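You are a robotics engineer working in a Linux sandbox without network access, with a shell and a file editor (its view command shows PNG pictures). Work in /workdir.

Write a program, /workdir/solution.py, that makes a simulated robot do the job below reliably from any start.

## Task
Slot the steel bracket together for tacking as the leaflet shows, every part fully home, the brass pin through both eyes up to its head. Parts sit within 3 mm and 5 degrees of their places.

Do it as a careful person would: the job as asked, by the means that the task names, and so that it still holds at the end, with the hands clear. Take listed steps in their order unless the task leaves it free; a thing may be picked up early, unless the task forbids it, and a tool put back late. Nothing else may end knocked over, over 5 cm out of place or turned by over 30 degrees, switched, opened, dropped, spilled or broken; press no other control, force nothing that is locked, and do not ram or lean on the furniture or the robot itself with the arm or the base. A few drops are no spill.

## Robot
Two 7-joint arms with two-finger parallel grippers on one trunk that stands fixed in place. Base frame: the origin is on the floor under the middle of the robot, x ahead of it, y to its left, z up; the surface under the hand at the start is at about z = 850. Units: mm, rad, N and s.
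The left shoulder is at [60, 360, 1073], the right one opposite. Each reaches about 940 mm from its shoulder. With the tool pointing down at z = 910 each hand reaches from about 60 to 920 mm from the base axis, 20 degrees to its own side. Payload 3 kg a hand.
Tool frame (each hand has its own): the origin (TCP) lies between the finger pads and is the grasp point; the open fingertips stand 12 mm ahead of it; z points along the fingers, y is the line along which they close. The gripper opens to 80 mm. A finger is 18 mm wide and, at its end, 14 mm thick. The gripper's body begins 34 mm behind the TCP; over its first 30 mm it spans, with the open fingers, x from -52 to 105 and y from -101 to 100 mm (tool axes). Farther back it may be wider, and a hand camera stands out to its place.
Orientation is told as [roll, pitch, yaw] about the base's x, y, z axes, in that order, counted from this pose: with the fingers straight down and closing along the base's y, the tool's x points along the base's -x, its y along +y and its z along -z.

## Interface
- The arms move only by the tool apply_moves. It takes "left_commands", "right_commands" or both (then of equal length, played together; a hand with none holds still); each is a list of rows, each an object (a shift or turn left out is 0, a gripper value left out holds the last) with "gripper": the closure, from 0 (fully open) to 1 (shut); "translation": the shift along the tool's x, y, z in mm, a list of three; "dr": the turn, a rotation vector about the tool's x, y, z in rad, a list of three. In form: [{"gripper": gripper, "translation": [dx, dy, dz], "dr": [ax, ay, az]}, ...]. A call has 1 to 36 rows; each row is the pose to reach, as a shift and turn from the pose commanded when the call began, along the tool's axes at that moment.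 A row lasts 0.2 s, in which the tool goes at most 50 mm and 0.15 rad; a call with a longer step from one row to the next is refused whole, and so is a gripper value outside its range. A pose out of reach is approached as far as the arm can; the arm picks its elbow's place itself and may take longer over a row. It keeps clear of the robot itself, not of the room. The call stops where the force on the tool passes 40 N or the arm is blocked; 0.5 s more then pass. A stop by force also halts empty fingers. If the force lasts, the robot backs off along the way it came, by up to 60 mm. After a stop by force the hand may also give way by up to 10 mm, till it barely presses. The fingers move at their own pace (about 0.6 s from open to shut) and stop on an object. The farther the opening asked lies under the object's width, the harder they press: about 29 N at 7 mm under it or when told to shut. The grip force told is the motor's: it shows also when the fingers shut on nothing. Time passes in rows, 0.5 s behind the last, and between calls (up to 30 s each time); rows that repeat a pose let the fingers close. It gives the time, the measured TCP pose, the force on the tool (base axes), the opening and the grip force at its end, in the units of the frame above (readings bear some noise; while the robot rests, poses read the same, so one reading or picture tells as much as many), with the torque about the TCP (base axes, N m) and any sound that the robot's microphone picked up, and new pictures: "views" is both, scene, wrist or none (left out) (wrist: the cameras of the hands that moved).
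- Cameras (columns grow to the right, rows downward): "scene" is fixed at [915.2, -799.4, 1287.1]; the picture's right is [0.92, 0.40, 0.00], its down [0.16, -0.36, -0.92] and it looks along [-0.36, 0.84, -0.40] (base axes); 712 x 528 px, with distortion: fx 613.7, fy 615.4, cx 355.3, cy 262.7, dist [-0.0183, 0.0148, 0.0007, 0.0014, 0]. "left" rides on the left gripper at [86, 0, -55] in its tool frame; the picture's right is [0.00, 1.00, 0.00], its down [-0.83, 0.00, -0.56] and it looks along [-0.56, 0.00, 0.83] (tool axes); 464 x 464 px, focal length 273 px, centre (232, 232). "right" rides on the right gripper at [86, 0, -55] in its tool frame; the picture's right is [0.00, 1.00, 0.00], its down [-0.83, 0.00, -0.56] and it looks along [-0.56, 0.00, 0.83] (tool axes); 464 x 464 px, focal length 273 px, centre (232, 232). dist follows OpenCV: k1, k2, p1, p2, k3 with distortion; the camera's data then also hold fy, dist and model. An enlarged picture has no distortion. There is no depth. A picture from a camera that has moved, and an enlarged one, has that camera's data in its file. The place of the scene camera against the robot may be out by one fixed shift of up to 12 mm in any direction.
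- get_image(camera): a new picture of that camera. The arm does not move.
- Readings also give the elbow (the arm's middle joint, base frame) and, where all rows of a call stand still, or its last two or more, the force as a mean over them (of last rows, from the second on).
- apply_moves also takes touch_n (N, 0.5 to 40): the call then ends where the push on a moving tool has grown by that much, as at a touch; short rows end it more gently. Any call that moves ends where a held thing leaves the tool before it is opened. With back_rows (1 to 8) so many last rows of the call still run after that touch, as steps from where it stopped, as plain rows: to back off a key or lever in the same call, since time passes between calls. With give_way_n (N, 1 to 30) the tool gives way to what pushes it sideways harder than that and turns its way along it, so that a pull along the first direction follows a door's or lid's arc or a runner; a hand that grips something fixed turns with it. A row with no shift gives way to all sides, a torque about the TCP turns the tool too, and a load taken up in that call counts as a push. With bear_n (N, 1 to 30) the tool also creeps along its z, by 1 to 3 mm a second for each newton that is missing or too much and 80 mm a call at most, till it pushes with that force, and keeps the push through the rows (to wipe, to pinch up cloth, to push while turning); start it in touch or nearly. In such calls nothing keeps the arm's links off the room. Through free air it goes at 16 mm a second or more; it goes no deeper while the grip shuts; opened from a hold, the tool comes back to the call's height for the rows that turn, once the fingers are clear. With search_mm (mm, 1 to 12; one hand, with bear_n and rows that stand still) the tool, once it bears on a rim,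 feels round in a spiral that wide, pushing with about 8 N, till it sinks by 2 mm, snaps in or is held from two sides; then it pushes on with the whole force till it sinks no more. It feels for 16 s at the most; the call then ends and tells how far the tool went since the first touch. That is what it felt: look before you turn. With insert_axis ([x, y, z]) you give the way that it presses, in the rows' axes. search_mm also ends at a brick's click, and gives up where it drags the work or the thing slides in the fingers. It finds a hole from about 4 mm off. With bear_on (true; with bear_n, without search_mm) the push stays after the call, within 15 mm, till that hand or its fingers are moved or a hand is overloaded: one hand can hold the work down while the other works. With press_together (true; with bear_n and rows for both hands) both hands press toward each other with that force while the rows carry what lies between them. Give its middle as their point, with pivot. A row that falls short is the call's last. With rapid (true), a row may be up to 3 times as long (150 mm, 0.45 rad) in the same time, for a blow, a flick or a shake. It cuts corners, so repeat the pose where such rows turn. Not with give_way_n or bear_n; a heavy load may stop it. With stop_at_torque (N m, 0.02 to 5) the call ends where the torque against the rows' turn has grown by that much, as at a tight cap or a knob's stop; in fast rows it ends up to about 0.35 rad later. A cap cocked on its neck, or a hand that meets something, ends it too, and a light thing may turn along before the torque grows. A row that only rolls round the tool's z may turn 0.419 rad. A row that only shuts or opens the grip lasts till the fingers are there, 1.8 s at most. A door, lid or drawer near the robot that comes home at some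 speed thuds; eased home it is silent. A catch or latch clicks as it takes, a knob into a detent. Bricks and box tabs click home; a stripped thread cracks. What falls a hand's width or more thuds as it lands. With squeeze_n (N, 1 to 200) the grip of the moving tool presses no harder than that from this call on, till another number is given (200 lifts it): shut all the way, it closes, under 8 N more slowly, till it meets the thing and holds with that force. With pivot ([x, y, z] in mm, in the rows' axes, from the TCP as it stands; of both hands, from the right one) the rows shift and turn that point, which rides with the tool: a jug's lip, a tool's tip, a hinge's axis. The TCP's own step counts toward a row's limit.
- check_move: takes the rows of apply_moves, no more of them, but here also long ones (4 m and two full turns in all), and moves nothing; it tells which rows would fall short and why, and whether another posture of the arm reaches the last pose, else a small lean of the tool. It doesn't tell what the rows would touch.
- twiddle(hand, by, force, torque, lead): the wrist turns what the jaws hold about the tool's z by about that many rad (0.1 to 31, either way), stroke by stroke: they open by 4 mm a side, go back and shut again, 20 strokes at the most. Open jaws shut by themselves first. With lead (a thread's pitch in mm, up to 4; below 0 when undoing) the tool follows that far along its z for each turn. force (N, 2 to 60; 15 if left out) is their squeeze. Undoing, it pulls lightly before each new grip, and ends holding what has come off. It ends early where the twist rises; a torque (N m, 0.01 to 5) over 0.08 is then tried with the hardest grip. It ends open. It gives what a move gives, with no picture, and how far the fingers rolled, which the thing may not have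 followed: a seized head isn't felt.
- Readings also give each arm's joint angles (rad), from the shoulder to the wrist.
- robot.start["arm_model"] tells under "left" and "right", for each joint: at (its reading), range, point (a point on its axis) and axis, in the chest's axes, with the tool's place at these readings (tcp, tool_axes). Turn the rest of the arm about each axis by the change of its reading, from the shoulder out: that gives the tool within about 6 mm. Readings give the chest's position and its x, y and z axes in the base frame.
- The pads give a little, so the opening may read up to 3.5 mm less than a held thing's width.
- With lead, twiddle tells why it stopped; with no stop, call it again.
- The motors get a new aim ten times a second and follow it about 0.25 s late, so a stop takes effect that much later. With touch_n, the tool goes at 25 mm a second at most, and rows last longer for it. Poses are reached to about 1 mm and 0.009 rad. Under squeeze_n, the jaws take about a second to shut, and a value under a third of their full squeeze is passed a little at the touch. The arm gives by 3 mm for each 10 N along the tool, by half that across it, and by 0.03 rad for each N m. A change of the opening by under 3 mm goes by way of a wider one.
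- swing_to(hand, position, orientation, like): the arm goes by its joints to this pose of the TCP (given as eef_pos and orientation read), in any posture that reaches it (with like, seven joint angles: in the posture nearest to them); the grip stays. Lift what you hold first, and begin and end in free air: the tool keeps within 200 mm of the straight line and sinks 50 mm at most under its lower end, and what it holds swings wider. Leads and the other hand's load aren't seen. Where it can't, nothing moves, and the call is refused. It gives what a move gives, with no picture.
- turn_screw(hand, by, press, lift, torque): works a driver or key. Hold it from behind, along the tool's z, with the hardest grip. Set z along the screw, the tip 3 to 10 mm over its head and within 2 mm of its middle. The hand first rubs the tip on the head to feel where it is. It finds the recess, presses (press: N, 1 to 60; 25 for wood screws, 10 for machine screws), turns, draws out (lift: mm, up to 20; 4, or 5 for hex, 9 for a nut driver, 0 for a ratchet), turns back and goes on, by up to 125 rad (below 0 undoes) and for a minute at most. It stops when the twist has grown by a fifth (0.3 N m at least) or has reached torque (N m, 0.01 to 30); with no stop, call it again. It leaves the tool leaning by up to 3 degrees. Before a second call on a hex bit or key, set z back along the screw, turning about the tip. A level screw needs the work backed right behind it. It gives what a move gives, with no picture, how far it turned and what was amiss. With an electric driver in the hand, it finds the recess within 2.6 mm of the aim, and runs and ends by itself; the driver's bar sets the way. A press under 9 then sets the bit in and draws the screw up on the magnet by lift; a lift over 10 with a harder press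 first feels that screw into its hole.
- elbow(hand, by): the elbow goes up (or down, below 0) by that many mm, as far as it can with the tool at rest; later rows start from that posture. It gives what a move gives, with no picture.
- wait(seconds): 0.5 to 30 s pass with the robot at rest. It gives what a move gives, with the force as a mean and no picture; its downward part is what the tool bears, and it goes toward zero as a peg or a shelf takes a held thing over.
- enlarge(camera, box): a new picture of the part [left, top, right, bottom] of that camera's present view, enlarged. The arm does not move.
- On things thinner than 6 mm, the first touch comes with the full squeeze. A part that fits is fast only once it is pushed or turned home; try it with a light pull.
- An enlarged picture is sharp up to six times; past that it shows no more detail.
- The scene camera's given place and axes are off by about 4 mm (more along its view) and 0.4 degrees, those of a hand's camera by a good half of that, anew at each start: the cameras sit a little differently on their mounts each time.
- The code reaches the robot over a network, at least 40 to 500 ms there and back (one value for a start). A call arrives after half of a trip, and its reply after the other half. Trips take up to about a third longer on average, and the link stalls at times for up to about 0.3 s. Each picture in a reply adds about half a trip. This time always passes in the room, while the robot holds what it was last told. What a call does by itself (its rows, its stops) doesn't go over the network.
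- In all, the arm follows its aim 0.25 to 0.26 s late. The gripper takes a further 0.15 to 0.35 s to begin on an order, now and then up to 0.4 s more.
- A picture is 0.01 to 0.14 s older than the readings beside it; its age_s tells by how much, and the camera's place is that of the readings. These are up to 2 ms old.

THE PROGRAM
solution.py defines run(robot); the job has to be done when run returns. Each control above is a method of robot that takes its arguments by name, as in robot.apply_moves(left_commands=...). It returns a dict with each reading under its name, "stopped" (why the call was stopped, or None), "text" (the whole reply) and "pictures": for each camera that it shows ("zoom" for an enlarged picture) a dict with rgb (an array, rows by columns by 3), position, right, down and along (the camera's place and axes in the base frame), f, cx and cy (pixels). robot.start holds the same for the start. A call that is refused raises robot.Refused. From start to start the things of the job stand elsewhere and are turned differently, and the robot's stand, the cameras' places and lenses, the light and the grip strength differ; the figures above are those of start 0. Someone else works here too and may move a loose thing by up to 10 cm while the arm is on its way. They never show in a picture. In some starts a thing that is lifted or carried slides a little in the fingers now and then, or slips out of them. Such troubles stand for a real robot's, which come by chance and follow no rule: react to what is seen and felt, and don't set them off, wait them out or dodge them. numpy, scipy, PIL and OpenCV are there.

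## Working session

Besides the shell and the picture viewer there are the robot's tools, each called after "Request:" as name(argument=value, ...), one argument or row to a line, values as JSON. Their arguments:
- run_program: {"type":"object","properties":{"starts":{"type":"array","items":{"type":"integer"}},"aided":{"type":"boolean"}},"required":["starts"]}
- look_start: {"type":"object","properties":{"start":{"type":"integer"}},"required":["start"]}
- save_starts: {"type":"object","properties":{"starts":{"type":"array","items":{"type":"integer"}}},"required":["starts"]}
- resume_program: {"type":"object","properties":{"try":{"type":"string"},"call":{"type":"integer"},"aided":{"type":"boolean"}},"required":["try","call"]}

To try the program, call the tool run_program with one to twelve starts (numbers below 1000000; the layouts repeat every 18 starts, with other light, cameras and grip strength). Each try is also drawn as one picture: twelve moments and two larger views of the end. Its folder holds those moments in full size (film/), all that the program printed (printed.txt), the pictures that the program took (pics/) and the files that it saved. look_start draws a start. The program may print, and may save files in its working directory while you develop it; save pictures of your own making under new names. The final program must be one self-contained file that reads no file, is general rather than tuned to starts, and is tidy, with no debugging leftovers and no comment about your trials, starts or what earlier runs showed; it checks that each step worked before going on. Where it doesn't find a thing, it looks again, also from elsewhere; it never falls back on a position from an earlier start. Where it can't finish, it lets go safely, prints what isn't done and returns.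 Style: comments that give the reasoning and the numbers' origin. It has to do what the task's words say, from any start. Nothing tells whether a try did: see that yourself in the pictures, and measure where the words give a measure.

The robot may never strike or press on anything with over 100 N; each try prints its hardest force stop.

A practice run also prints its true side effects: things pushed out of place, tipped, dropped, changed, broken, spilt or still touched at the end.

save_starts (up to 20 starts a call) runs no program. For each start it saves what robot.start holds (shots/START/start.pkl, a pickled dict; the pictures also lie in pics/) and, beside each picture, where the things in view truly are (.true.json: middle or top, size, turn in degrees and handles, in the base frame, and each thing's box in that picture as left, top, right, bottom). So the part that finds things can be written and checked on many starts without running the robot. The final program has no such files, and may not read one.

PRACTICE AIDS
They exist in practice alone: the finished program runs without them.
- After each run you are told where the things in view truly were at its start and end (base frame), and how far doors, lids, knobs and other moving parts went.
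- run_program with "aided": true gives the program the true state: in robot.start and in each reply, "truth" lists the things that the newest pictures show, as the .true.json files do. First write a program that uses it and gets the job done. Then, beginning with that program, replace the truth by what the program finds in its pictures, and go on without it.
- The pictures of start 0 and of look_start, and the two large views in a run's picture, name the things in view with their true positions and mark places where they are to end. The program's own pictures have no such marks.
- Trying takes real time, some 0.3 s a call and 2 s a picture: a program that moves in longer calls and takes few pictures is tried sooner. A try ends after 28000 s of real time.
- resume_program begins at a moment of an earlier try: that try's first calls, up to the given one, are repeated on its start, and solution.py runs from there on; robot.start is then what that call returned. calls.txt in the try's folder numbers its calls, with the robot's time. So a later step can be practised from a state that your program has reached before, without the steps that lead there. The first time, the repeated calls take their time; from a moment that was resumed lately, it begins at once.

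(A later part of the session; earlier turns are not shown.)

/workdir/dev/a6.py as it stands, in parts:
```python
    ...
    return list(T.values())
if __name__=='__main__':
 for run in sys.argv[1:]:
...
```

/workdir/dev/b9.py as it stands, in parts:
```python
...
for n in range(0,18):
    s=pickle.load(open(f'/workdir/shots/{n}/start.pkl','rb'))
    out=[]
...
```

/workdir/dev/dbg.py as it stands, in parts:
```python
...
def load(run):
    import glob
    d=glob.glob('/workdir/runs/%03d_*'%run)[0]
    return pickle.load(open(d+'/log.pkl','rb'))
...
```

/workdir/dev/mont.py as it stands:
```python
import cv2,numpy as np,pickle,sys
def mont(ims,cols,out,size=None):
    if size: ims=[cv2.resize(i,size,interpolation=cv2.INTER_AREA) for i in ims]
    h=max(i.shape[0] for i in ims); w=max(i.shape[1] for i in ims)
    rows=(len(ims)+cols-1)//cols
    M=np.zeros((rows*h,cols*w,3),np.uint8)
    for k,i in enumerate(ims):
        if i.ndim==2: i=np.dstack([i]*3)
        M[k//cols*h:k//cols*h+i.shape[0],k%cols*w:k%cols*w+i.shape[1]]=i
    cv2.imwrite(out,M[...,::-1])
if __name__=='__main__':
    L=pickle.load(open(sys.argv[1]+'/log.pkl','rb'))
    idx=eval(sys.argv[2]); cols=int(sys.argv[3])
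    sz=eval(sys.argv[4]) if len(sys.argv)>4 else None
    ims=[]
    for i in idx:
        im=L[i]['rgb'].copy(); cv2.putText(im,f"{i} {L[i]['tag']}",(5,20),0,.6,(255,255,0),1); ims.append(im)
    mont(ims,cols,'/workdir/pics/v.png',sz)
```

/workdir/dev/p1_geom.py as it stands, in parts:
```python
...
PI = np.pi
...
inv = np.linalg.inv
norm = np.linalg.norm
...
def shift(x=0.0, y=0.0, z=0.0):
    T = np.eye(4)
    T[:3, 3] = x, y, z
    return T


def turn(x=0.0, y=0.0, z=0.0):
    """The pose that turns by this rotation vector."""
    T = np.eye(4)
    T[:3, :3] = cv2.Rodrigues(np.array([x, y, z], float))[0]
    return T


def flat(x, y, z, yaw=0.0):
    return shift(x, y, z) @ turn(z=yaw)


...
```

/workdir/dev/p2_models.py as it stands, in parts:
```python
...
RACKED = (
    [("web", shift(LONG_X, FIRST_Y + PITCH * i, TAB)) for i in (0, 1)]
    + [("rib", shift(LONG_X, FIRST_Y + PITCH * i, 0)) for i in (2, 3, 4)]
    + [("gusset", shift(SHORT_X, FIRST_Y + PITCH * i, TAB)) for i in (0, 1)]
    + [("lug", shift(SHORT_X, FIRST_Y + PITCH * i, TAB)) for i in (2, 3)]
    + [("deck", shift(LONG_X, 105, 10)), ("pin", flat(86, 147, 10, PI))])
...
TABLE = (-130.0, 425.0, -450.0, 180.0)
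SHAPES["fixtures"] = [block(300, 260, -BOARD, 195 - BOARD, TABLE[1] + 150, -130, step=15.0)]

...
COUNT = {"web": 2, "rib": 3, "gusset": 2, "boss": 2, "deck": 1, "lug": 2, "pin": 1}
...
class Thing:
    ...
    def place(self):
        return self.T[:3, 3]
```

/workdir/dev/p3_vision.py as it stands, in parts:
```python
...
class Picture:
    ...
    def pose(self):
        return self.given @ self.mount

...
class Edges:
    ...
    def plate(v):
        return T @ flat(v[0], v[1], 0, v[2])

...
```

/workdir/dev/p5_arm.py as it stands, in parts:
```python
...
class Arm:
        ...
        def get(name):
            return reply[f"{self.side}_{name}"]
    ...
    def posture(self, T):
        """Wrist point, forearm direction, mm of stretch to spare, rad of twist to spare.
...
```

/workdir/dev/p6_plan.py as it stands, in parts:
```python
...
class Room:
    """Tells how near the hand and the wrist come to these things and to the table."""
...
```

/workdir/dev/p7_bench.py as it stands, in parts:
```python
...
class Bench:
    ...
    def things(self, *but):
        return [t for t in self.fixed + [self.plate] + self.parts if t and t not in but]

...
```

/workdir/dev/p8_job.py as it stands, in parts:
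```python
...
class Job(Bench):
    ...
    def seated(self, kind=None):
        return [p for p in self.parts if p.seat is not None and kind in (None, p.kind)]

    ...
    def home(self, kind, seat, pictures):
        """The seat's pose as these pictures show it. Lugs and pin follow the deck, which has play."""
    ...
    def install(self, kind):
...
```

Request:
run_program(
  starts=[3,8,0,12,7,4],
  aided=true,
)

```text
start 3: the program ran to its end; ended at 535 s after 268 calls; force stops 0; side effects: none; picture: runs/015_start3/film.png
truly, at the start (base frame, mm): slotted foot plate middle [613.0, -326.0, 854.0], turned -132.0 degrees; long web middle [391.0, -118.0, 894.0], turned -44.0 degrees; toe gusset middle [482.0, -206.0, 888.0], turned -44.0 degrees; eye lug middle [544.0, -140.0, 888.0], turned -44.0 degrees; bolt boss middle [683.0, -265.0, 869.0], turned -160.0 degrees; long web middle [423.0, -86.0, 894.0], turned -44.0 degrees; toe gusset middle [513.0, -173.0, 888.0], turned -44.0 degrees; eye lug middle [575.0, -108.0, 888.0], turned -44.0 degrees; bolt boss middle [708.0, -115.0, 861.0], turned -64.0 degrees; cross rib middle [454.0, -53.0, 887.0], turned -44.0 degrees; cross rib middle [485.0, -21.0, 887.0], turned -44.0 degrees; cross rib middle [517.0, 11.0, 887.0], turned -44.0 degrees; slotted deck middle [565.0, 61.0, 876.0], turned -44.0 degrees; brass lining pin middle [678.0, 10.0, 872.0], turned 46.0 degrees; plate rack board middle [525.0, -45.0, 862.0], turned -44.0 degrees
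truly, at the end (base frame, mm): slotted foot plate middle [613.0, -326.0, 854.0], turned -132.0 degrees; long web middle [600.0, -314.0, 883.0], turned -132.0 degrees; toe gusset middle [568.0, -376.0, 876.0], turned -132.0 degrees; eye lug middle [603.0, -338.0, 934.0], turned -42.0 degrees; bolt boss middle [634.0, -240.0, 861.0], turned -172.0 degrees; long web middle [626.0, -338.0, 883.0], turned -132.0 degrees; toe gusset middle [658.0, -276.0, 876.0], turned 48.0 degrees; eye lug middle [624.0, -314.0, 934.0], turned -42.0 degrees; bolt boss middle [592.0, -412.0, 861.0], turned -60.0 degrees; cross rib middle [583.0, -358.0, 883.0], turned -42.0 degrees; cross rib middle [613.0, -326.0, 883.0], turned -42.0 degrees; cross rib middle [643.0, -294.0, 883.0], turned -42.0 degrees; slotted deck middle [613.0, -326.0, 912.0], turned -132.0 degrees; brass lining pin middle [609.0, -331.0, 940.0], turned -41.0 degrees; clamp screw middle [831.0, -442.0, 948.0], turned to -240.0 degrees (shut -1440.0, open 1440.0); clamp pad middle [827.0, -445.0, 904.0], slid to -1.2 (shut -7.0, open 7.0)
truly, parts that move: teaching monitor turns from -8 (shut) to 3 (open) degrees: 0 at the start, 0 to 0 on the way, 0 at the end; clamp screw turns from -1440 (shut) to 1440 (open) degrees: -240 at the start, -240 to -240 on the way, -240 at the end; clamp pad slides from -7 (shut) to 7 (open) mm: -1.2 at the start, -1.2 to -1.2 on the way, -1.2 at the end; clamp arm slides from -20 (shut) to 60 (open) mm: 0.5 at the start, 0.5 to 0.5 on the way, 0.5 at the end
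done
real 641 cpu 116

start 8: the program ran to its end; ended at 428 s after 207 calls; force stops 0; side effects: br deck is still touched; picture: runs/015_start8/film.png
truly, at the start (base frame, mm): slotted foot plate middle [607.0, -323.0, 854.0], turned -124.0 degrees; long web middle [400.0, -110.0, 894.0], turned -45.0 degrees; toe gusset middle [489.0, -199.0, 888.0], turned -45.0 degrees; eye lug middle [552.0, -134.0, 888.0], turned -45.0 degrees; bolt boss middle [587.0, -254.0, 869.0], turned 47.0 degrees; long web middle [431.0, -78.0, 894.0], turned -45.0 degrees; toe gusset middle [520.0, -167.0, 888.0], turned -45.0 degrees; eye lug middle [583.0, -102.0, 888.0], turned -45.0 degrees; bolt boss middle [680.0, -133.0, 861.0], turned -130.0 degrees; cross rib middle [463.0, -46.0, 887.0], turned -45.0 degrees; cross rib middle [495.0, -14.0, 887.0], turned -45.0 degrees; cross rib middle [527.0, 18.0, 887.0], turned -45.0 degrees; slotted deck middle [576.0, 67.0, 876.0], turned -45.0 degrees; brass lining pin middle [688.0, 15.0, 872.0], turned 45.0 degrees; plate rack board middle [534.0, -39.0, 862.0], turned -45.0 degrees; clamp screw middle [831.0, -442.0, 948.0], turned to -240.0 degrees (shut -1440.0, open 1440.0)
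truly, at the end (base frame, mm): slotted foot plate middle [607.0, -322.0, 854.0], turned -123.0 degrees; long web middle [622.0, -332.0, 883.0], turned -123.0 degrees; toe gusset middle [570.0, -378.0, 876.0], turned -123.0 degrees; eye lug middle [552.0, -134.0, 888.0], turned -45.0 degrees; bolt boss middle [616.0, -234.0, 861.0], turned 42.0 degrees; long web middle [592.0, -312.0, 883.0], turned -124.0 degrees; toe gusset middle [644.0, -266.0, 876.0], turned 56.0 degrees; eye lug middle [583.0, -102.0, 888.0], turned -45.0 degrees; bolt boss middle [599.0, -410.0, 861.0], turned -133.0 degrees; cross rib middle [583.0, -359.0, 883.0], turned -33.0 degrees; cross rib middle [607.0, -322.0, 883.0], turned -34.0 degrees; cross rib middle [631.0, -286.0, 883.0], turned -34.0 degrees; slotted deck middle [606.0, -321.0, 912.0], turned -124.0 degrees; brass lining pin middle [688.0, 14.0, 872.0], turned 45.0 degrees; clamp pad middle [828.0, -445.0, 904.0], slid to -1.2 (shut -7.0, open 7.0); clamp screw middle [831.0, -442.0, 948.0], turned to -240.0 degrees (shut -1440.0, open 1440.0)
truly, parts that move: clamp screw turns from -1440 (shut) to 1440 (open) degrees: -240 at the start, -240 to -240 on the way, -240 at the end; teaching monitor turns from -8 (shut) to 3 (open) degrees: 0 at the start, 0 to 0 on the way, 0 at the end; clamp pad slides from -7 (shut) to 7 (open) mm: -1.2 at the start, -1.2 to -1.2 on the way, -1.2 at the end
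FAILED 9 Trouble('the deck did not go home')
real 515 cpu 93

start 0: the program ran to its end; ended at 846 s after 313 calls; force stops 0; side effects: none; picture: runs/015_start0/film.png
truly, at the start (base frame, mm): slotted foot plate middle [643.0, -218.0, 854.0], turned 9.0 degrees; long web middle [436.0, 16.0, 894.0], turned -45.0 degrees; toe gusset middle [524.0, -74.0, 888.0], turned -45.0 degrees; eye lug middle [588.0, -10.0, 888.0], turned -45.0 degrees; bolt boss middle [662.0, -201.0, 869.0], turned -106.0 degrees; long web middle [468.0, 48.0, 894.0], turned -45.0 degrees; toe gusset middle [556.0, -42.0, 888.0], turned -45.0 degrees; eye lug middle [620.0, 22.0, 888.0], turned -45.0 degrees; bolt boss middle [588.0, -161.0, 869.0], turned -64.0 degrees; cross rib middle [500.0, 79.0, 887.0], turned -45.0 degrees; cross rib middle [532.0, 111.0, 887.0], turned -45.0 degrees; cross rib middle [564.0, 142.0, 887.0], turned -45.0 degrees; slotted deck middle [614.0, 191.0, 876.0], turned -45.0 degrees; brass lining pin middle [726.0, 138.0, 872.0], turned 45.0 degrees; clamp screw middle [866.0, -336.0, 948.0], turned to -240.0 degrees (shut -1440.0, open 1440.0); clamp pad middle [863.0, -339.0, 904.0], slid to -1.2 (shut -7.0, open 7.0)
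truly, at the end (base frame, mm): slotted foot plate middle [480.0, -218.0, 854.0], turned -28.0 degrees; long web middle [472.0, -234.0, 883.0], turned -28.0 degrees; toe gusset middle [539.0, -250.0, 876.0], turned -28.0 degrees; eye lug middle [494.0, -226.0, 934.0], turned -118.0 degrees; bolt boss middle [569.0, -218.0, 861.0], turned -104.0 degrees; long web middle [489.0, -203.0, 883.0], turned -28.0 degrees; eye lug middle [466.0, -211.0, 934.0], turned -118.0 degrees; bolt boss middle [391.0, -218.0, 861.0], turned -46.0 degrees; cross rib middle [480.0, -219.0, 883.0], turned -118.0 degrees; cross rib middle [441.0, -198.0, 883.0], turned -118.0 degrees; cross rib middle [519.0, -239.0, 883.0], turned -118.0 degrees; slotted deck middle [480.0, -218.0, 912.0], turned -28.0 degrees; brass lining pin middle [485.0, -222.0, 940.0], turned 62.0 degrees; plate rack board middle [571.0, 86.0, 862.0], turned -45.0 degrees; clamp screw middle [866.0, -336.0, 948.0], turned to -240.0 degrees (shut -1440.0, open 1440.0); clamp pad middle [863.0, -339.0, 904.0], slid to -1.2 (shut -7.0, open 7.0)
truly, parts that move: clamp screw turns from -1440 (shut) to 1440 (open) degrees: -240 at the start, -240 to -240 on the way, -240 at the end; clamp pad slides from -7 (shut) to 7 (open) mm: -1.2 at the start, -1.2 to -1.2 on the way, -1.2 at the end; clamp arm slides from -20 (shut) to 60 (open) mm: 0.5 at the start, 0.5 to 0.5 on the way, 0.5 at the end
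done
real 957 cpu 146

start 12: the program ran to its end; ended at 354 s after 171 calls; force stops 0; side effects: br boss1 is still touched; picture: runs/015_start12/film.png
truly, at the start (base frame, mm): slotted foot plate middle [709.0, -338.0, 854.0], turned -154.0 degrees; long web middle [438.0, -128.0, 894.0], turned -46.0 degrees; toe gusset middle [526.0, -218.0, 888.0], turned -46.0 degrees; eye lug middle [590.0, -155.0, 888.0], turned -46.0 degrees; bolt boss middle [721.0, -66.0, 873.0], turned 58.0 degrees; long web middle [471.0, -96.0, 894.0], turned -46.0 degrees; toe gusset middle [558.0, -187.0, 888.0], turned -46.0 degrees; eye lug middle [622.0, -124.0, 888.0], turned -46.0 degrees; bolt boss middle [775.0, -263.0, 869.0], turned 111.0 degrees; cross rib middle [503.0, -65.0, 887.0], turned -46.0 degrees; cross rib middle [536.0, -34.0, 887.0], turned -46.0 degrees; cross rib middle [568.0, -3.0, 887.0], turned -46.0 degrees; slotted deck middle [618.0, 46.0, 876.0], turned -46.0 degrees; brass lining pin middle [729.0, -9.0, 872.0], turned 44.0 degrees; plate rack board middle [574.0, -59.0, 862.0], turned -46.0 degrees; clamp screw middle [866.0, -477.0, 948.0], turned to -240.0 degrees (shut -1440.0, open 1440.0)
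truly, at the end (base frame, mm): slotted foot plate middle [705.0, -337.0, 854.0], turned -156.0 degrees; toe gusset middle [644.0, -365.0, 876.0], turned -155.0 degrees; eye lug middle [590.0, -155.0, 888.0], turned -46.0 degrees; bolt boss middle [721.0, -66.0, 873.0], turned 58.0 degrees; long web middle [713.0, -353.0, 883.0], turned 24.0 degrees; toe gusset middle [766.0, -309.0, 876.0], turned 25.0 degrees; eye lug middle [622.0, -124.0, 888.0], turned -46.0 degrees; bolt boss middle [652.0, -407.0, 861.0], turned 112.0 degrees; cross rib middle [745.0, -319.0, 883.0], turned -65.0 degrees; cross rib middle [705.0, -337.0, 883.0], turned -66.0 degrees; cross rib middle [665.0, -355.0, 883.0], turned -66.0 degrees; slotted deck middle [618.0, 46.0, 876.0], turned -46.0 degrees; brass lining pin middle [729.0, -9.0, 872.0], turned 30.0 degrees; clamp pad middle [863.0, -481.0, 904.0], slid to -1.2 (shut -7.0, open 7.0); tacked steel tee middle [869.0, -488.0, 875.0], turned -135.0 degrees; clamp screw middle [866.0, -477.0, 948.0], turned to -240.0 degrees (shut -1440.0, open 1440.0)
truly, parts that move: clamp screw turns from -1440 (shut) to 1440 (open) degrees: -240 at the start, -240 to -240 on the way, -240 at the end; teaching monitor turns from -8 (shut) to 3 (open) degrees: 0 at the start, 0 to 0 on the way, 0 at the end; clamp arm slides from -20 (shut) to 60 (open) mm: 0.5 at the start, 0.5 to 0.5 on the way, 0.5 at the end; clamp pad slides from -7 (shut) to 7 (open) mm: -1.2 at the start, -1.2 to -1.2 on the way, -1.2 at the end
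FAILED 7 Trouble('the boss did not go home')
real 418 cpu 69

start 7: the program ran to its end; ended at 734 s after 326 calls; force stops 0; side effects: none; picture: runs/015_start7/film.png
truly, at the start (base frame, mm): slotted foot plate middle [751.0, -70.0, 854.0], turned 47.0 degrees; long web middle [452.0, 29.0, 894.0], turned -47.0 degrees; toe gusset middle [538.0, -63.0, 888.0], turned -47.0 degrees; eye lug middle [603.0, -1.0, 888.0], turned -47.0 degrees; bolt boss middle [748.0, -9.0, 869.0], turned 74.0 degrees; long web middle [484.0, 60.0, 894.0], turned -47.0 degrees; toe gusset middle [571.0, -32.0, 888.0], turned -47.0 degrees; eye lug middle [636.0, 30.0, 888.0], turned -47.0 degrees; bolt boss middle [601.0, -110.0, 861.0], turned -94.0 degrees; cross rib middle [517.0, 91.0, 887.0], turned -47.0 degrees; cross rib middle [550.0, 121.0, 887.0], turned -47.0 degrees; cross rib middle [583.0, 152.0, 887.0], turned -47.0 degrees; slotted deck middle [634.0, 200.0, 876.0], turned -47.0 degrees; brass lining pin middle [744.0, 144.0, 872.0], turned 43.0 degrees; plate rack board middle [588.0, 95.0, 862.0], turned -47.0 degrees
truly, at the end (base frame, mm): slotted foot plate middle [491.0, -217.0, 854.0], turned -7.0 degrees; long web middle [489.0, -235.0, 883.0], turned -7.0 degrees; toe gusset middle [557.0, -225.0, 876.0], turned -7.0 degrees; eye lug middle [506.0, -219.0, 934.0], turned -97.0 degrees; bolt boss middle [574.0, -185.0, 861.0], turned 68.0 degrees; long web middle [493.0, -200.0, 883.0], turned -7.0 degrees; toe gusset middle [424.0, -209.0, 876.0], turned 173.0 degrees; eye lug middle [475.0, -215.0, 934.0], turned -97.0 degrees; bolt boss middle [408.0, -250.0, 861.0], turned -115.0 degrees; cross rib middle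 [534.0, -223.0, 883.0], turned -97.0 degrees; cross rib middle [491.0, -217.0, 883.0], turned -97.0 degrees; cross rib middle [447.0, -212.0, 883.0], turned -97.0 degrees; slotted deck middle [491.0, -217.0, 912.0], turned -7.0 degrees; brass lining pin middle [496.0, -218.0, 940.0], turned 84.0 degrees; plate rack board middle [588.0, 95.0, 862.0], turned -47.0 degrees; clamp screw middle [902.0, -300.0, 948.0], turned to -240.0 degrees (shut -1440.0, open 1440.0)
truly, parts that move: clamp screw turns from -1440 (shut) to 1440 (open) degrees: -240 at the start, -240 to -240 on the way, -240 at the end; clamp pad slides from -7 (shut) to 7 (open) mm: -1.2 at the start, -1.2 to -1.2 on the way, -1.2 at the end; clamp arm slides from -20 (shut) to 60 (open) mm: 0.5 at the start, 0.5 to 0.5 on the way, 0.5 at the end
done
real 845 cpu 148

start 4: the program ran to its end; ended at 701 s after 298 calls; force stops 2, the hardest at 40 N; side effects: none; picture: runs/015_start4/film.png
truly, at the start (base frame, mm): slotted foot plate middle [775.0, -192.0, 854.0], turned 59.0 degrees; long web middle [541.0, 32.0, 894.0], turned -45.0 degrees; toe gusset middle [630.0, -57.0, 888.0], turned -45.0 degrees; eye lug middle [693.0, 7.0, 888.0], turned -45.0 degrees; bolt boss middle [850.0, -4.0, 861.0], turned 153.0 degrees; long web middle [573.0, 64.0, 894.0], turned -45.0 degrees; toe gusset middle [662.0, -25.0, 888.0], turned -45.0 degrees; eye lug middle [725.0, 39.0, 888.0], turned -45.0 degrees; bolt boss middle [684.0, -114.0, 861.0], turned 102.0 degrees; cross rib middle [605.0, 96.0, 887.0], turned -45.0 degrees; cross rib middle [636.0, 127.0, 887.0], turned -45.0 degrees; cross rib middle [668.0, 159.0, 887.0], turned -45.0 degrees; slotted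 deck middle [718.0, 209.0, 876.0], turned -45.0 degrees; brass lining pin middle [830.0, 156.0, 872.0], turned 45.0 degrees; plate rack board middle [675.0, 103.0, 862.0], turned -45.0 degrees; clamp screw middle [972.0, -300.0, 948.0], turned to -240.0 degrees (shut -1440.0, open 1440.0)
truly, at the end (base frame, mm): slotted foot plate middle [521.0, -151.0, 854.0], turned -56.0 degrees; long web middle [536.0, -141.0, 883.0], turned -56.0 degrees; toe gusset middle [559.0, -207.0, 876.0], turned -56.0 degrees; eye lug middle [512.0, -137.0, 934.0], turned 34.0 degrees; bolt boss middle [600.0, -192.0, 861.0], turned -113.0 degrees; long web middle [506.0, -161.0, 883.0], turned -56.0 degrees; toe gusset middle [484.0, -95.0, 876.0], turned 124.0 degrees; eye lug middle [531.0, -164.0, 934.0], turned 34.0 degrees; bolt boss middle [443.0, -110.0, 861.0], turned 108.0 degrees; cross rib middle [497.0, -114.0, 883.0], turned 34.0 degrees; cross rib middle [521.0, -151.0, 883.0], turned 34.0 degrees; cross rib middle [546.0, -187.0, 883.0], turned 34.0 degrees; slotted deck middle [521.0, -151.0, 912.0], turned -56.0 degrees; brass lining pin middle [830.0, 156.0, 872.0], turned -133.0 degrees; plate rack board middle [675.0, 102.0, 862.0], turned -45.0 degrees
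truly, parts that move: clamp screw turns from -1440 (shut) to 1440 (open) degrees: -240 at the start, -240 to -240 on the way, -240 at the end; clamp pad slides from -7 (shut) to 7 (open) mm: -1.2 at the start, -1.2 to -1.2 on the way, -1.2 at the end
FAILED 12 Trouble('no hand gets at the pin')
real 857 cpu 133
```

```bash
cd /workdir/runs; tail -22 015_start8/notes.txt | cut -c1-220 | head -16; echo; tail -28 015_start12/notes.txt | cut -c1-220 | head -20; echo;  grep -n -A40 "sight pin" 015_start3/notes.txt | cut -c1-200 | head -40
```

```text
[87] load deck [0.052 0.2 0.5 0.001 -0.002 -0.003] 0.81 | 0.79 [0.057 0.5 -0.002] 0.79 [0.042 0.6 -0.002] 0.79
[87] hidden plate 0.03
[89] load deck [-0.089 -0.094 0.1 0.001 0.002 0.002] 0.77 | 0.76 [-0.092 0.1 0.002] 0.76 [-0.093 0.1 0.002] 0.76
[89] hidden plate 0.02
[89] touch 0.44 [0.3 0.8 0.4 -0.003 0.001 0.005] [0.4 -1.4 -3.1] True
[91] load deck [0.009 0.064 -0.2 -0.000 -0.001 -0.001] 0.81 | 0.78 [0.011 -0.2 -0.001] 0.78 [0.025 -0.2 -0.001] 0.78
[91] sight plate [-4.4 0.064 0.4 0.000 0.000 0.000] 0.80 exposure 0.09
[91] held at [-4.0 1.2 0.082 -0.003 -0.000 -0.000] [0.4 -1.4 -3.1]
[91] FAILED Traceback (most recent call last):
  File "solution.py", line 1433, in run
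    try: job.assemble()
         ~~~~~~~~~~~~^^
  File "solution.py", line 1365, in assemble
    self.install(kind)
    ~~~~~~~~~~~~^^^^^^
  File "solution.py", line 1358, in install

[68] sight gusset [0.6 -0.092 -0.007 0.001 -0.000 -0.021] 0.58 exposure 0.09
[68] seated gusset [0.4 -0.1 -0.4 0.001 -0.000 -0.021]
[68] PLAN boss right 3.99 0.00
[69] sight boss [0.1 0.3 0.002 0.000 -0.001 -0.000] 0.78 exposure 0.17
[69] gripped boss 22.80 [0.3 1.4 1.2 0.000 -0.002 -0.004] [0.1 0.1 0.1]
[71] load boss [1.2 -0.024 -0.062 -0.000 -0.001 -0.000] 0.53 | 0.35 [1.2 -0.062 -0.001] 0.48 [0.7 0.6 -0.000] 0.45
[71] sight plate [0.3 -0.5 0.1 -0.000 -0.000 -0.000] 0.66 exposure 0.32
[73] load boss [0.045 -0.006 -0.053 -0.000 -0.000 -0.000] 0.52 | 0.48 [0.1 -0.099 -0.000] 0.47 [-1.0 0.9 -0.001] 0.47
[73] sight plate [-0.2 -0.2 0.1 -0.000 -0.000 0.000] 0.70 exposure 0.29
[73] touch 5.04 [0.6 0.1 5.0 0.001 -0.001 -0.000] [0.6 1.5 -1.0] True
[73] search [2.2 2.2 -1.6 0.003 0.010 -0.037] [0.7 0.3 7.0] stopped in row 2 (right hand): it sank and bears again, or is held from two sides; the com
[75] load boss [1.7 0.038 -0.013 -0.000 0.000 -0.000] 0.51 | 0.13 [1.7 -0.013 0.000] 0.47 [-0.4 2.1 -0.000] 0.49
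[75] sight plate [0.1 -1.2 -0.044 -0.000 -0.000 -0.017] 0.68 exposure 0.24
[75] held at [2.6 -0.1 -1.6 0.003 0.010 -0.022] [0.7 0.3 7.0]
[75] FAILED Traceback (most recent call last):
  File "solution.py", line 1433, in run
    try: job.assemble()
         ~~~~~~~~~~~~^^
  File "solution.py", line 1365, in assemble
    self.install(kind)

187:[109] sight pin [0.4 1.2 -0.000 -0.000 -0.000 -0.007] 0.58 exposure 0.11
188-[109] gripped pin 66.70 [-0.3 -0.054 0.051 0.000 0.002 -0.000] [0.1 0.060 0.030]
189-[110] load pin [-0.2 -0.2 0.2 0.000 -0.001 -0.001] 0.48 | 0.48 [-0.2 0.1 -0.001] 0.48 [-0.1 0.2 -0.001] 0.49
190-[110] set down pin [-0.5 -0.096 -0.5 -0.001 -0.006 0.001]
191:[111] sight pin [1.5 -0.4 0.001 -0.000 -0.000 -0.030] 0.47 exposure 0.11
192-[111] PLAN pin right 18.66 0.00
193:[112] sight pin [0.4 0.3 -0.001 -0.000 -0.000 0.002] 0.49 exposure 0.12
194-[112] gripped pin 18.80 [-0.3 0.8 -0.056 -0.000 0.002 0.001] [0.1 -0.3 -0.090]
195-[114] load hidden 0.07
196-[114] sight plate [0.1 -0.3 0.7 0.000 0.000 0.001] 0.76 exposure 0.20
197-[114] sight deck [0.032 -0.5 0.004 0.000 0.000 -0.003] 0.62 exposure 0.17
198-[116] load hidden 0.07
199-[116] sight plate [-0.3 -0.058 0.5 -0.000 -0.000 -0.001] 0.80 exposure 0.19
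200-[116] hidden deck 0.05
201-[116] pin [0.5 -0.2 -0.4 0.002 0.001 -0.002] [0.060 -0.030 -2.1] False
202-[118] load hidden 0.02
203-[118] sight plate [-0.2 0.1 0.3 0.000 -0.000 -0.000] 0.77 exposure 0.22
204-[118] sight deck [0.3 0.024 0.002 0.000 -0.000 0.006] 0.60 exposure 0.16
205-[118] held at [-0.2 -0.097 -0.4 0.001 -0.000 -0.008] [0.060 -0.030 -2.1]
206-[119] sight plate [-0.2 -0.2 0.6 0.000 0.000 0.000] 0.83 exposure 0.23
207-[119] sight deck [-0.2 -0.023 0.008 0.000 -0.000 -0.001] 0.67 exposure 0.30
208-[119] hidden pin 0.06
209-[119] seated pin [0.008 -0.2 -0.008 0.000 0.000 0.001]
```

View /workdir/runs/015_start3/film.png

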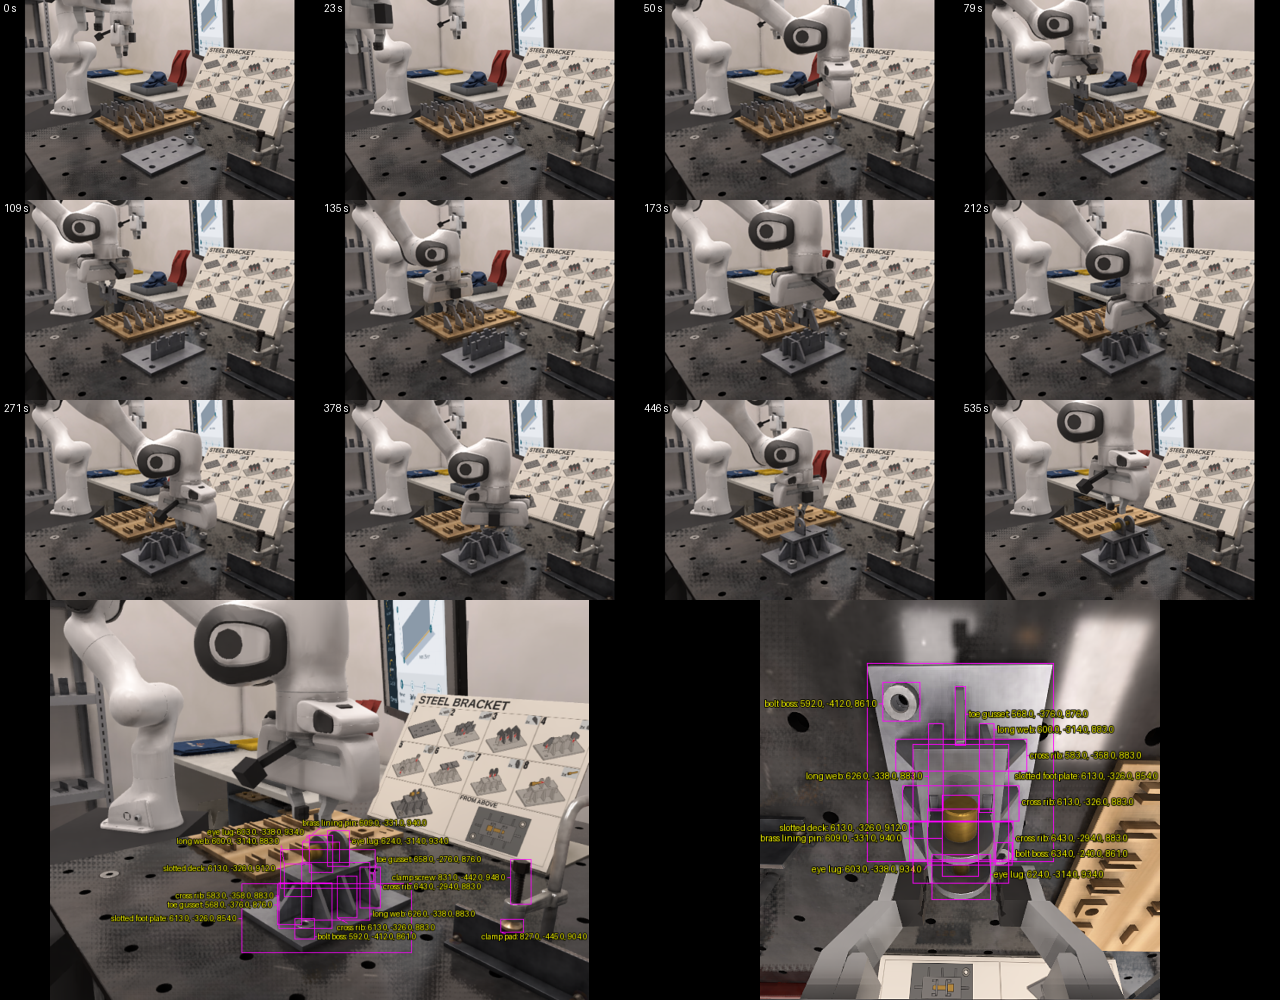

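```bash
cd /workdir/runs; grep -H "TRUE\|DROPPED" 015_*/notes.txt | cut -c1-150 | head -40; echo; grep -H "search\|hooked\|towed\|hook " 015_*/notes.txt | cut -c1-170; grep -H "^\[[0-9]*\] pin\|set down" 015_*/notes.txt
```

```text
015_start0/notes.txt:[50]    TRUE in tool frame [2.1 0.053 -0.062] tilt 0
015_start0/notes.txt:[51]    TRUE in tool frame [2.1 0.049 -0.062] tilt 0
015_start0/notes.txt:[52]    TRUE in tool frame [1.6 0.4 -0.3] tilt 0
015_start0/notes.txt:[53]    TRUE in tool frame [1.6 0.4 -0.3] tilt 0
015_start0/notes.txt:[117]    TRUE in tool frame [-1.4 0.8 -0.6] tilt 0
015_start12/notes.txt:[30]    TRUE in tool frame [1.6 -0.9 -0.2] tilt 0
015_start12/notes.txt:[31]    TRUE in tool frame [1.6 -0.9 -0.2] tilt 0
015_start12/notes.txt:[34]    TRUE in tool frame [2.0 -0.5 0.3] tilt 0
015_start12/notes.txt:[35]    TRUE in tool frame [2.0 -0.5 0.3] tilt 0
015_start12/notes.txt:[38]    TRUE in tool frame [-2.1 0.9 -0.6] tilt 0
015_start12/notes.txt:[39]    TRUE in tool frame [-2.1 0.9 -0.5] tilt 0
015_start12/notes.txt:[48]    TRUE in tool frame [2.0 -1.0 0.9] tilt 0
015_start12/notes.txt:[49]    TRUE in tool frame [1.5 -0.2 1.0] tilt 0
015_start12/notes.txt:[50]    TRUE in tool frame [2.3 -0.5 0.3] tilt 0
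015_start12/notes.txt:[51]    TRUE in tool frame [2.4 -0.5 0.3] tilt 0
015_start12/notes.txt:[56]    TRUE in tool frame [2.0 0.9 0.3] tilt 0
015_start12/notes.txt:[57]    TRUE in tool frame [2.0 0.9 0.3] tilt 0
015_start3/notes.txt:[40]    TRUE in tool frame [1.6 -1.1 -0.3] tilt 0
015_start3/notes.txt:[41]    TRUE in tool frame [1.6 -1.1 -0.3] tilt 0
015_start4/notes.txt:[35]    TRUE in tool frame [-1.5 -0.4 -0.3] tilt 0
015_start4/notes.txt:[36]    TRUE in tool frame [-1.5 -0.4 -0.3] tilt 0
015_start4/notes.txt:[72]    TRUE in tool frame [1.9 -0.6 0.081] tilt 0
015_start4/notes.txt:[73]    TRUE in tool frame [1.9 -0.6 0.081] tilt 0
015_start4/notes.txt:[74]    TRUE in tool frame [1.7 -0.7 0.2] tilt 0
015_start4/notes.txt:[75]    TRUE in tool frame [1.7 -0.8 0.2] tilt 0
015_start4/notes.txt:[88]    TRUE in tool frame [-1.5 -0.7 0.2] tilt 0
015_start4/notes.txt:[89]    TRUE in tool frame [-1.5 -0.7 0.2] tilt 0
015_start7/notes.txt:[64]    TRUE in tool frame [1.6 0.4 0.1] tilt 0
015_start7/notes.txt:[65]    TRUE in tool frame [1.6 0.4 0.2] tilt 0
015_start7/notes.txt:[96]    TRUE in tool frame [1.6 0.2 0.022] tilt 0
015_start7/notes.txt:[97]    TRUE in tool frame [1.6 0.2 0.026] tilt 0
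015_start7/notes.txt:[99]    TRUE in tool frame [1.4 0.3 0.5] tilt 0

015_start0/notes.txt:[20] hook left 0.20 (3.141592653589793, 0.085) 7.60 [-85.8 23.8 0.000]
015_start0/notes.txt:[21] hooked 1.07 [-2.7 8.4 17.8]
015_start0/notes.txt:[21] towed 1.57 [10.3 0.3 17.1] None
015_start0/notes.txt:[22] hook left 0.20 (3.141592653589793, 0.085) 7.60 [-102.2 38.4 0.000]
015_start0/notes.txt:[23] hooked 1.51 [-3.0 7.8 17.8]
015_start0/notes.txt:[23] towed 1.61 [12.0 -0.9 20.9] None
015_start0/notes.txt:[45] search [0.9 -2.8 0.2 0.000 -0.004 0.002] [0.1 0.6 4.5] stopped in row 2 (left hand): it sank and bears again, or is held from two sides; the com
015_start0/notes.txt:[69] search [-1.4 -1.1 -0.001 0.002 -0.001 -0.009] [0.4 -0.1 6.3] stopped in row 2 (right hand): it sank and bears again, or is held from two sides; 
015_start0/notes.txt:[109] search [0.5 0.3 0.070 0.010 -0.001 0.003] [-0.8 0.8 6.5] stopped in row 2 (right hand): it sank and bears again, or is held from two sides; the
015_start12/notes.txt:[33] search [-0.4 -1.3 0.2 0.008 -0.000 -0.005] [-0.6 -0.6 3.8] stopped in row 2 (right hand): it sank and bears again, or is held from two sides; t
015_start12/notes.txt:[49] search [-0.8 -1.4 0.2 0.008 -0.002 -0.010] [0.3 -1.6 3.8] stopped in row 2 (right hand): it sank and bears again, or is held from two sides; th
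015_start12/notes.txt:[73] search [2.2 2.2 -1.6 0.003 0.010 -0.037] [0.7 0.3 7.0] stopped in row 2 (right hand): it sank and bears again, or is held from two sides; the c
015_start3/notes.txt:[57] search [-2.0 0.2 -0.6 0.008 -0.000 0.002] [-0.9 -0.1 7.2] stopped in row 2 (right hand): it sank and bears again, or is held from two sides; the
015_start4/notes.txt:[9] hook right -0.80 (3.141592653589793, -0.085) 7.60 [-86.6 11.2 0.000]
015_start4/notes.txt:[10] hooked 2.33 [-7.1 -4.0 17.4]
015_start4/notes.txt:[10] towed 7.23 [6.1 0.3 9.9] None
015_start4/notes.txt:[11] hook right 0.80 (3.141592653589793, 0.085) 7.60 [-52.2 -25.7 0.000]
015_start4/notes.txt:[12] hooked 5.72 [-4.4 3.7 15.5]
015_start4/notes.txt:[12] towed 5.42 [7.4 4.6 12.8] None
015_start4/notes.txt:[13] hook right -0.20 (3.141592653589793, -0.085) 7.60 [-63.8 64.1 0.000]
015_start4/notes.txt:[14] hooked 5.83 [-2.2 -2.4 14.0]
015_start4/notes.txt:[14] towed 4.53 [7.6 -4.7 17.1] None
015_start4/notes.txt:[15] hook right 0.00 (3.141592653589793, -0.085) 7.60 [-63.8 63.1 0.000]
015_start4/notes.txt:[16] hooked 2.88 [-5.7 -6.2 25.4]
015_start4/notes.txt:[16] towed 2.78 [0.4 0.2 0.3] stopped in row 8 (right hand): the force on the tool passed its limit at 40 N (the readings are from after the stop); t
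015_start4/notes.txt:[17] hook right 0.00 (3.141592653589793, -0.085) 7.60 [-58.4 56.8 0.000]
015_start4/notes.txt:[18] hooked 2.06 [-8.6 -5.9 24.5]
015_start4/notes.txt:[18] towed 2.56 [0.2 -0.9 0.8] stopped in row 4 (right hand): the force on the tool passed its limit at 40 N (the readings are from after the stop); 
015_start4/notes.txt:[19] hook right 0.00 (3.141592653589793, -0.085) 7.60 [-58.2 55.8 0.000]
015_start4/notes.txt:[20] hooked 5.52 [-4.8 -5.7 16.8]
015_start4/notes.txt:[20] towed 6.72 [6.5 -3.3 12.4] None
015_start4/notes.txt:[21] hook right 0.00 (3.141592653589793, -0.085) 7.60 [-62.2 57.7 0.000]
015_start4/notes.txt:[22] hooked 7.88 [-4.2 -3.4 11.1]
015_start4/notes.txt:[22] towed 5.78 [7.0 -6.5 15.1] None
015_start4/notes.txt:[36] search [0.025 -6.7 -0.6 0.000 -0.000 -0.027] [0.3 -0.9 4.8] stopped in row 2 (right hand): it sank and bears again, or is held from two sides; t
015_start4/notes.txt:[73] search [-0.7 -0.2 -0.5 -0.001 -0.000 -0.007] [-2.1 0.9 7.3] stopped in row 2 (right hand): it sank and bears again, or is held from two sides; t
015_start4/notes.txt:[81] search [-2.0 0.1 -0.5 -0.000 -0.000 0.001] [-0.3 -0.3 6.7] stopped in row 2 (right hand): it sank and bears again, or is held from two sides; th
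015_start4/notes.txt:[89] search [1.3 0.4 0.2 0.005 -0.001 0.006] [-2.2 -0.1 6.9] stopped in row 2 (right hand): it sank and bears again, or is held from two sides; the c
015_start4/notes.txt:[97] search [0.3 0.010 0.2 0.003 -0.001 0.001] [-2.4 1.3 7.5] stopped in row 2 (right hand): it sank and bears again, or is held from two sides; the 
015_start4/notes.txt:[105] search [-0.6 1.2 -0.3 0.001 0.003 0.005] [-0.010 0.2 3.6] stopped in row 2 (left hand): it sank and bears again, or is held from two sides; the
015_start7/notes.txt:[20] hook left -0.20 (3.141592653589793, 0.085) 7.60 [-66.0 -46.9 0.000]
015_start7/notes.txt:[21] hooked 4.18 [-4.2 4.0 11.5]
015_start7/notes.txt:[21] towed 3.98 [4.9 5.7 12.4] None
015_start7/notes.txt:[22] hook left 0.00 (3.141592653589793, 0.085) 7.60 [-96.4 -41.4 0.000]
015_start7/notes.txt:[23] hooked 6.07 [-1.6 3.5 11.1]
015_start7/notes.txt:[23] towed 5.57 [6.5 4.0 10.5] None
015_start7/notes.txt:[24] hook left 0.00 (3.141592653589793, -0.085) 7.60 [-85.3 -6.5 0.000]
015_start7/notes.txt:[25] hooked 5.95 [0.4 -1.5 10.2]
015_start7/notes.txt:[25] towed 5.95 [5.4 6.8 20.3] None
015_start7/notes.txt:[26] hook left 0.00 (3.141592653589793, -0.085) 7.60 [-89.3 -8.8 0.000]
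015_start7/notes.txt:[27] hooked 7.03 [0.9 2.2 8.7]
015_start7/notes.txt:[27] towed 7.03 [8.3 2.4 10.2] None
015_start7/notes.txt:[49] search [-0.073 -0.5 0.1 -0.000 0.001 -0.000] [-1.8 -0.2 4.1] stopped in row 2 (right hand): it sank and bears again, or is held from two sides; 
015_start7/notes.txt:[73] search [-0.4 0.3 -0.053 0.003 -0.001 0.002] [-2.6 -0.6 7.3] stopped in row 2 (right hand): it sank and bears again, or is held from two sides; t
015_start8/notes.txt:[17] search [0.6 -0.1 0.2 0.003 0.002 0.005] [-1.5 -0.6 5.0] stopped in row 2 (right hand): it sank and bears again, or is held from two sides; the c
015_start8/notes.txt:[33] search [-0.5 -0.2 0.072 -0.002 0.001 0.008] [-2.2 -0.4 4.1] stopped in row 2 (right hand): it sank and bears again, or is held from two sides; t
015_start8/notes.txt:[57] search [-0.5 -0.028 -0.2 0.000 0.006 0.004] [-0.5 1.0 7.4] stopped in row 2 (right hand): it sank and bears again, or is held from two sides; th
015_start8/notes.txt:[65] search [0.2 0.5 0.047 -0.006 -0.001 0.003] [-0.8 -1.1 6.8] stopped in row 2 (right hand): it sank and bears again, or is held from two sides; th
015_start8/notes.txt:[73] search [1.1 -1.8 -0.5 0.005 0.005 0.000] [-2.4 1.0 6.9] stopped in row 2 (right hand): it sank and bears again, or is held from two sides; the c
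015_start0/notes.txt:[11] set down boss [-0.021 -0.3 -0.049 0.004 0.001 0.003]
015_start0/notes.txt:[14] set down boss [-0.3 0.078 -0.3 0.003 -0.004 -0.005]
015_start0/notes.txt:[122] set down pin [-0.020 0.3 -0.2 0.006 0.004 0.004]
015_start0/notes.txt:[128] pin [-0.073 0.5 -0.3 -0.000 0.004 0.002] [-0.2 -0.2 -2.2] False
015_start12/notes.txt:[11] set down boss [0.7 -2.1 0.1 -0.004 0.000 0.001]
015_start3/notes.txt:[11] set down boss [0.6 0.1 -0.2 0.001 -0.001 0.002]
015_start3/notes.txt:[110] set down pin [-0.5 -0.096 -0.5 -0.001 -0.006 0.001]
015_start3/notes.txt:[116] pin [0.5 -0.2 -0.4 0.002 0.001 -0.002] [0.060 -0.030 -2.1] False
015_start7/notes.txt:[11] set down boss [-0.6 -0.3 -0.4 -0.000 0.001 0.000]
015_start7/notes.txt:[14] set down boss [-0.2 0.2 -0.033 0.001 0.001 0.002]
015_start7/notes.txt:[126] set down pin [-0.026 0.4 -1.0 0.001 -0.000 0.002]
015_start7/notes.txt:[132] pin [-0.4 0.4 -0.3 0.003 -0.002 0.003] [0.030 0.040 -2.2] False
015_start8/notes.txt:[11] set down boss [-1.3 -0.4 -0.041 -0.001 0.000 0.005]
```

```bash
cd /workdir/dev; cat > mock.py <<'E'
# kinematic dry run of the planner on the saved layouts
from dbg import *
import json,time,traceback
NOTES=[]
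def _f(v): return np.array2string(v,precision=1,suppress_small=True) if isinstance(v,np.ndarray) else ('%.2f'%v if isinstance(v,(float,np.floating)) else str(v))
def note(*a): NOTES.append(' '.join(map(_f,a)))
class R: pass
def truth_of(n):
    out={}
    for f in glob.glob(f'/workdir/shots/{n}/pics/*.true.json'):
        d=json.load(open(f)); d=d['things'] if isinstance(d,dict) else d
        for t in d: out[t['name'],tuple(t['centre'])]=t
    return list(out.values())
try: LEAF=pickle.load(open('/workdir/dev/leaf.pkl','rb'))
except Exception: LEAF={}
def setup(n,rng=None):
    r=R(); r.start=pickle.load(open(f'/workdir/shots/{n}/start.pkl','rb')); self=Job(r)
    tr=truth_of(n); get=lambda k:[t for t in tr if k in t['name']]
    yaw=np.radians(get('web')[0]['yaw']); pin=get('pin')[0]
    T=flat(*pin['centre'][:2],862,yaw)@shift(-72.5,-147)
    self.rack=Thing('rack',T); self.fixed=[self.rack,Thing('leaflet',LEAF.get(n,T@shift(190,195,-12))),Thing('fixtures',T)]
    t=get('foot')[0]; self.plate=Thing('plate',flat(*t['centre'][:2],858,np.radians(t['yaw'])))
    self.parts=[Thing(k,T@t) for k,t in RACKED]
    for t in get('boss'):
        if t['tilt']>45: self.parts.append(Thing('boss',flat(*t['centre'][:2],862,np.radians(t['yaw']))@turn(y=-PI/2)@shift(z=-3.5)))
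        else: self.parts.append(Thing('boss',shift(*t['centre'])@shift(z=-3.5)))
    assert len(get('boss'))==2,n
    return self
STAT=dict(rows=0,worst=99,reach=0)
JOB=[]
def play(self,poses,gap=None,pressing=False,**o):
    job=JOB[0]
    if gap is not None and gap>0: self.gap=gap
    if gap==0: self.gap=job.want-1
    if not pressing and 'touch_n' not in o and CHECK:
        room=Room(job.things(self.part))
        for T in poses:
            r=room(self,T,self.gap); s=min(self.posture(T)[2:3])
            if r<0 and norm(T[:3,3]-self.pose[:3,3])>1 and not job.towing: NOTES.append('!! room %.1f at %s'%(r,T[:3,3].round())); STAT['worst']=min(STAT['worst'],r)
            if s<-4: NOTES.append('!! reach %.1f at %s'%(s,T[:3,3].round())); STAT['reach']=min(STAT['reach'],s)
    STAT['rows']+=len(poses)+3
    self.pose=self.aim=poses[-1]; self.reply={'stopped':None}
    if self.part: self.part.T=self.pose@self.grip
CHECK=True
Arm.play=play; Arm.picture=lambda self,points=None:None
Bench.sight=lambda self,p,thing,*a,**k: thing.T
Bench.sight_load=lambda *a,**k:None
def cal(self,arm): arm.calibrated=True
Bench.calibrate=cal
_pick=Job.pick
def pick(self,thing,plan): self.want=plan.width; _pick(self,thing,plan)
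Job.pick=pick
_tow=Job.tow
def tow(self,*a):
    self.towing=True; _tow(self,*a); self.towing=False
Job.tow=tow; Job.towing=False
def lower(self,arm,home): arm.play([home@inv(arm.grip)],touch_n=1)
Job.lower=Job.slide_pin=lower
Job.bare=lambda s,spot:True
def dry(job,verbose=False):
    JOB[:]=[job]; NOTES.clear(); STAT.update(rows=0,worst=99,reach=0); t0=time.time(); err=''
    job.arms[0].calibrated=True
    try:
        for kind,count in COUNT.items():
            while len(job.seated(kind))<count: job.install(kind)
    except Trouble as e: err=repr(e)
    if verbose: print('\n'.join(n for n in NOTES if n.split()[0] in('PLAN','park','hook','!!','relay')))
    c=lambda k:sum(n.startswith(k) for n in NOTES)
    costs=[float(n.split()[3]) for n in NOTES if n.startswith('PLAN')]
    return f"{len(job.seated())} tows {c('hook ')} parks {c('park')} left {sum(' left' in n for n in NOTES if n.startswith('PLAN'))} maxcost {max(costs or [0]):.0f} plate {job.plate.place[:2].round()} {STAT['rows']*.2:.0f}s room {STAT['worst']:.0f} reach {STAT['reach']:.0f} cpu {time.time()-t0:.0f} {err}"
if __name__=='__main__':
    for n in eval(sys.argv[1]): print(n,dry(setup(n),len(sys.argv)>2),flush=True)
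E
export OMP_NUM_THREADS=1 OPENBLAS_NUM_THREADS=1; (python3 mock.py "range(0,18,2)" > /tmp/m0.txt 2>&1 &  python3 mock.py "range(1,18,2)" > /tmp/m1.txt 2>&1; wait); sort -n /tmp/m0.txt /tmp/m1.txt
```

```text
Still running in the background as job /tmp/bash_jobs.1000/f4855c0d188a (pid 3453).
```

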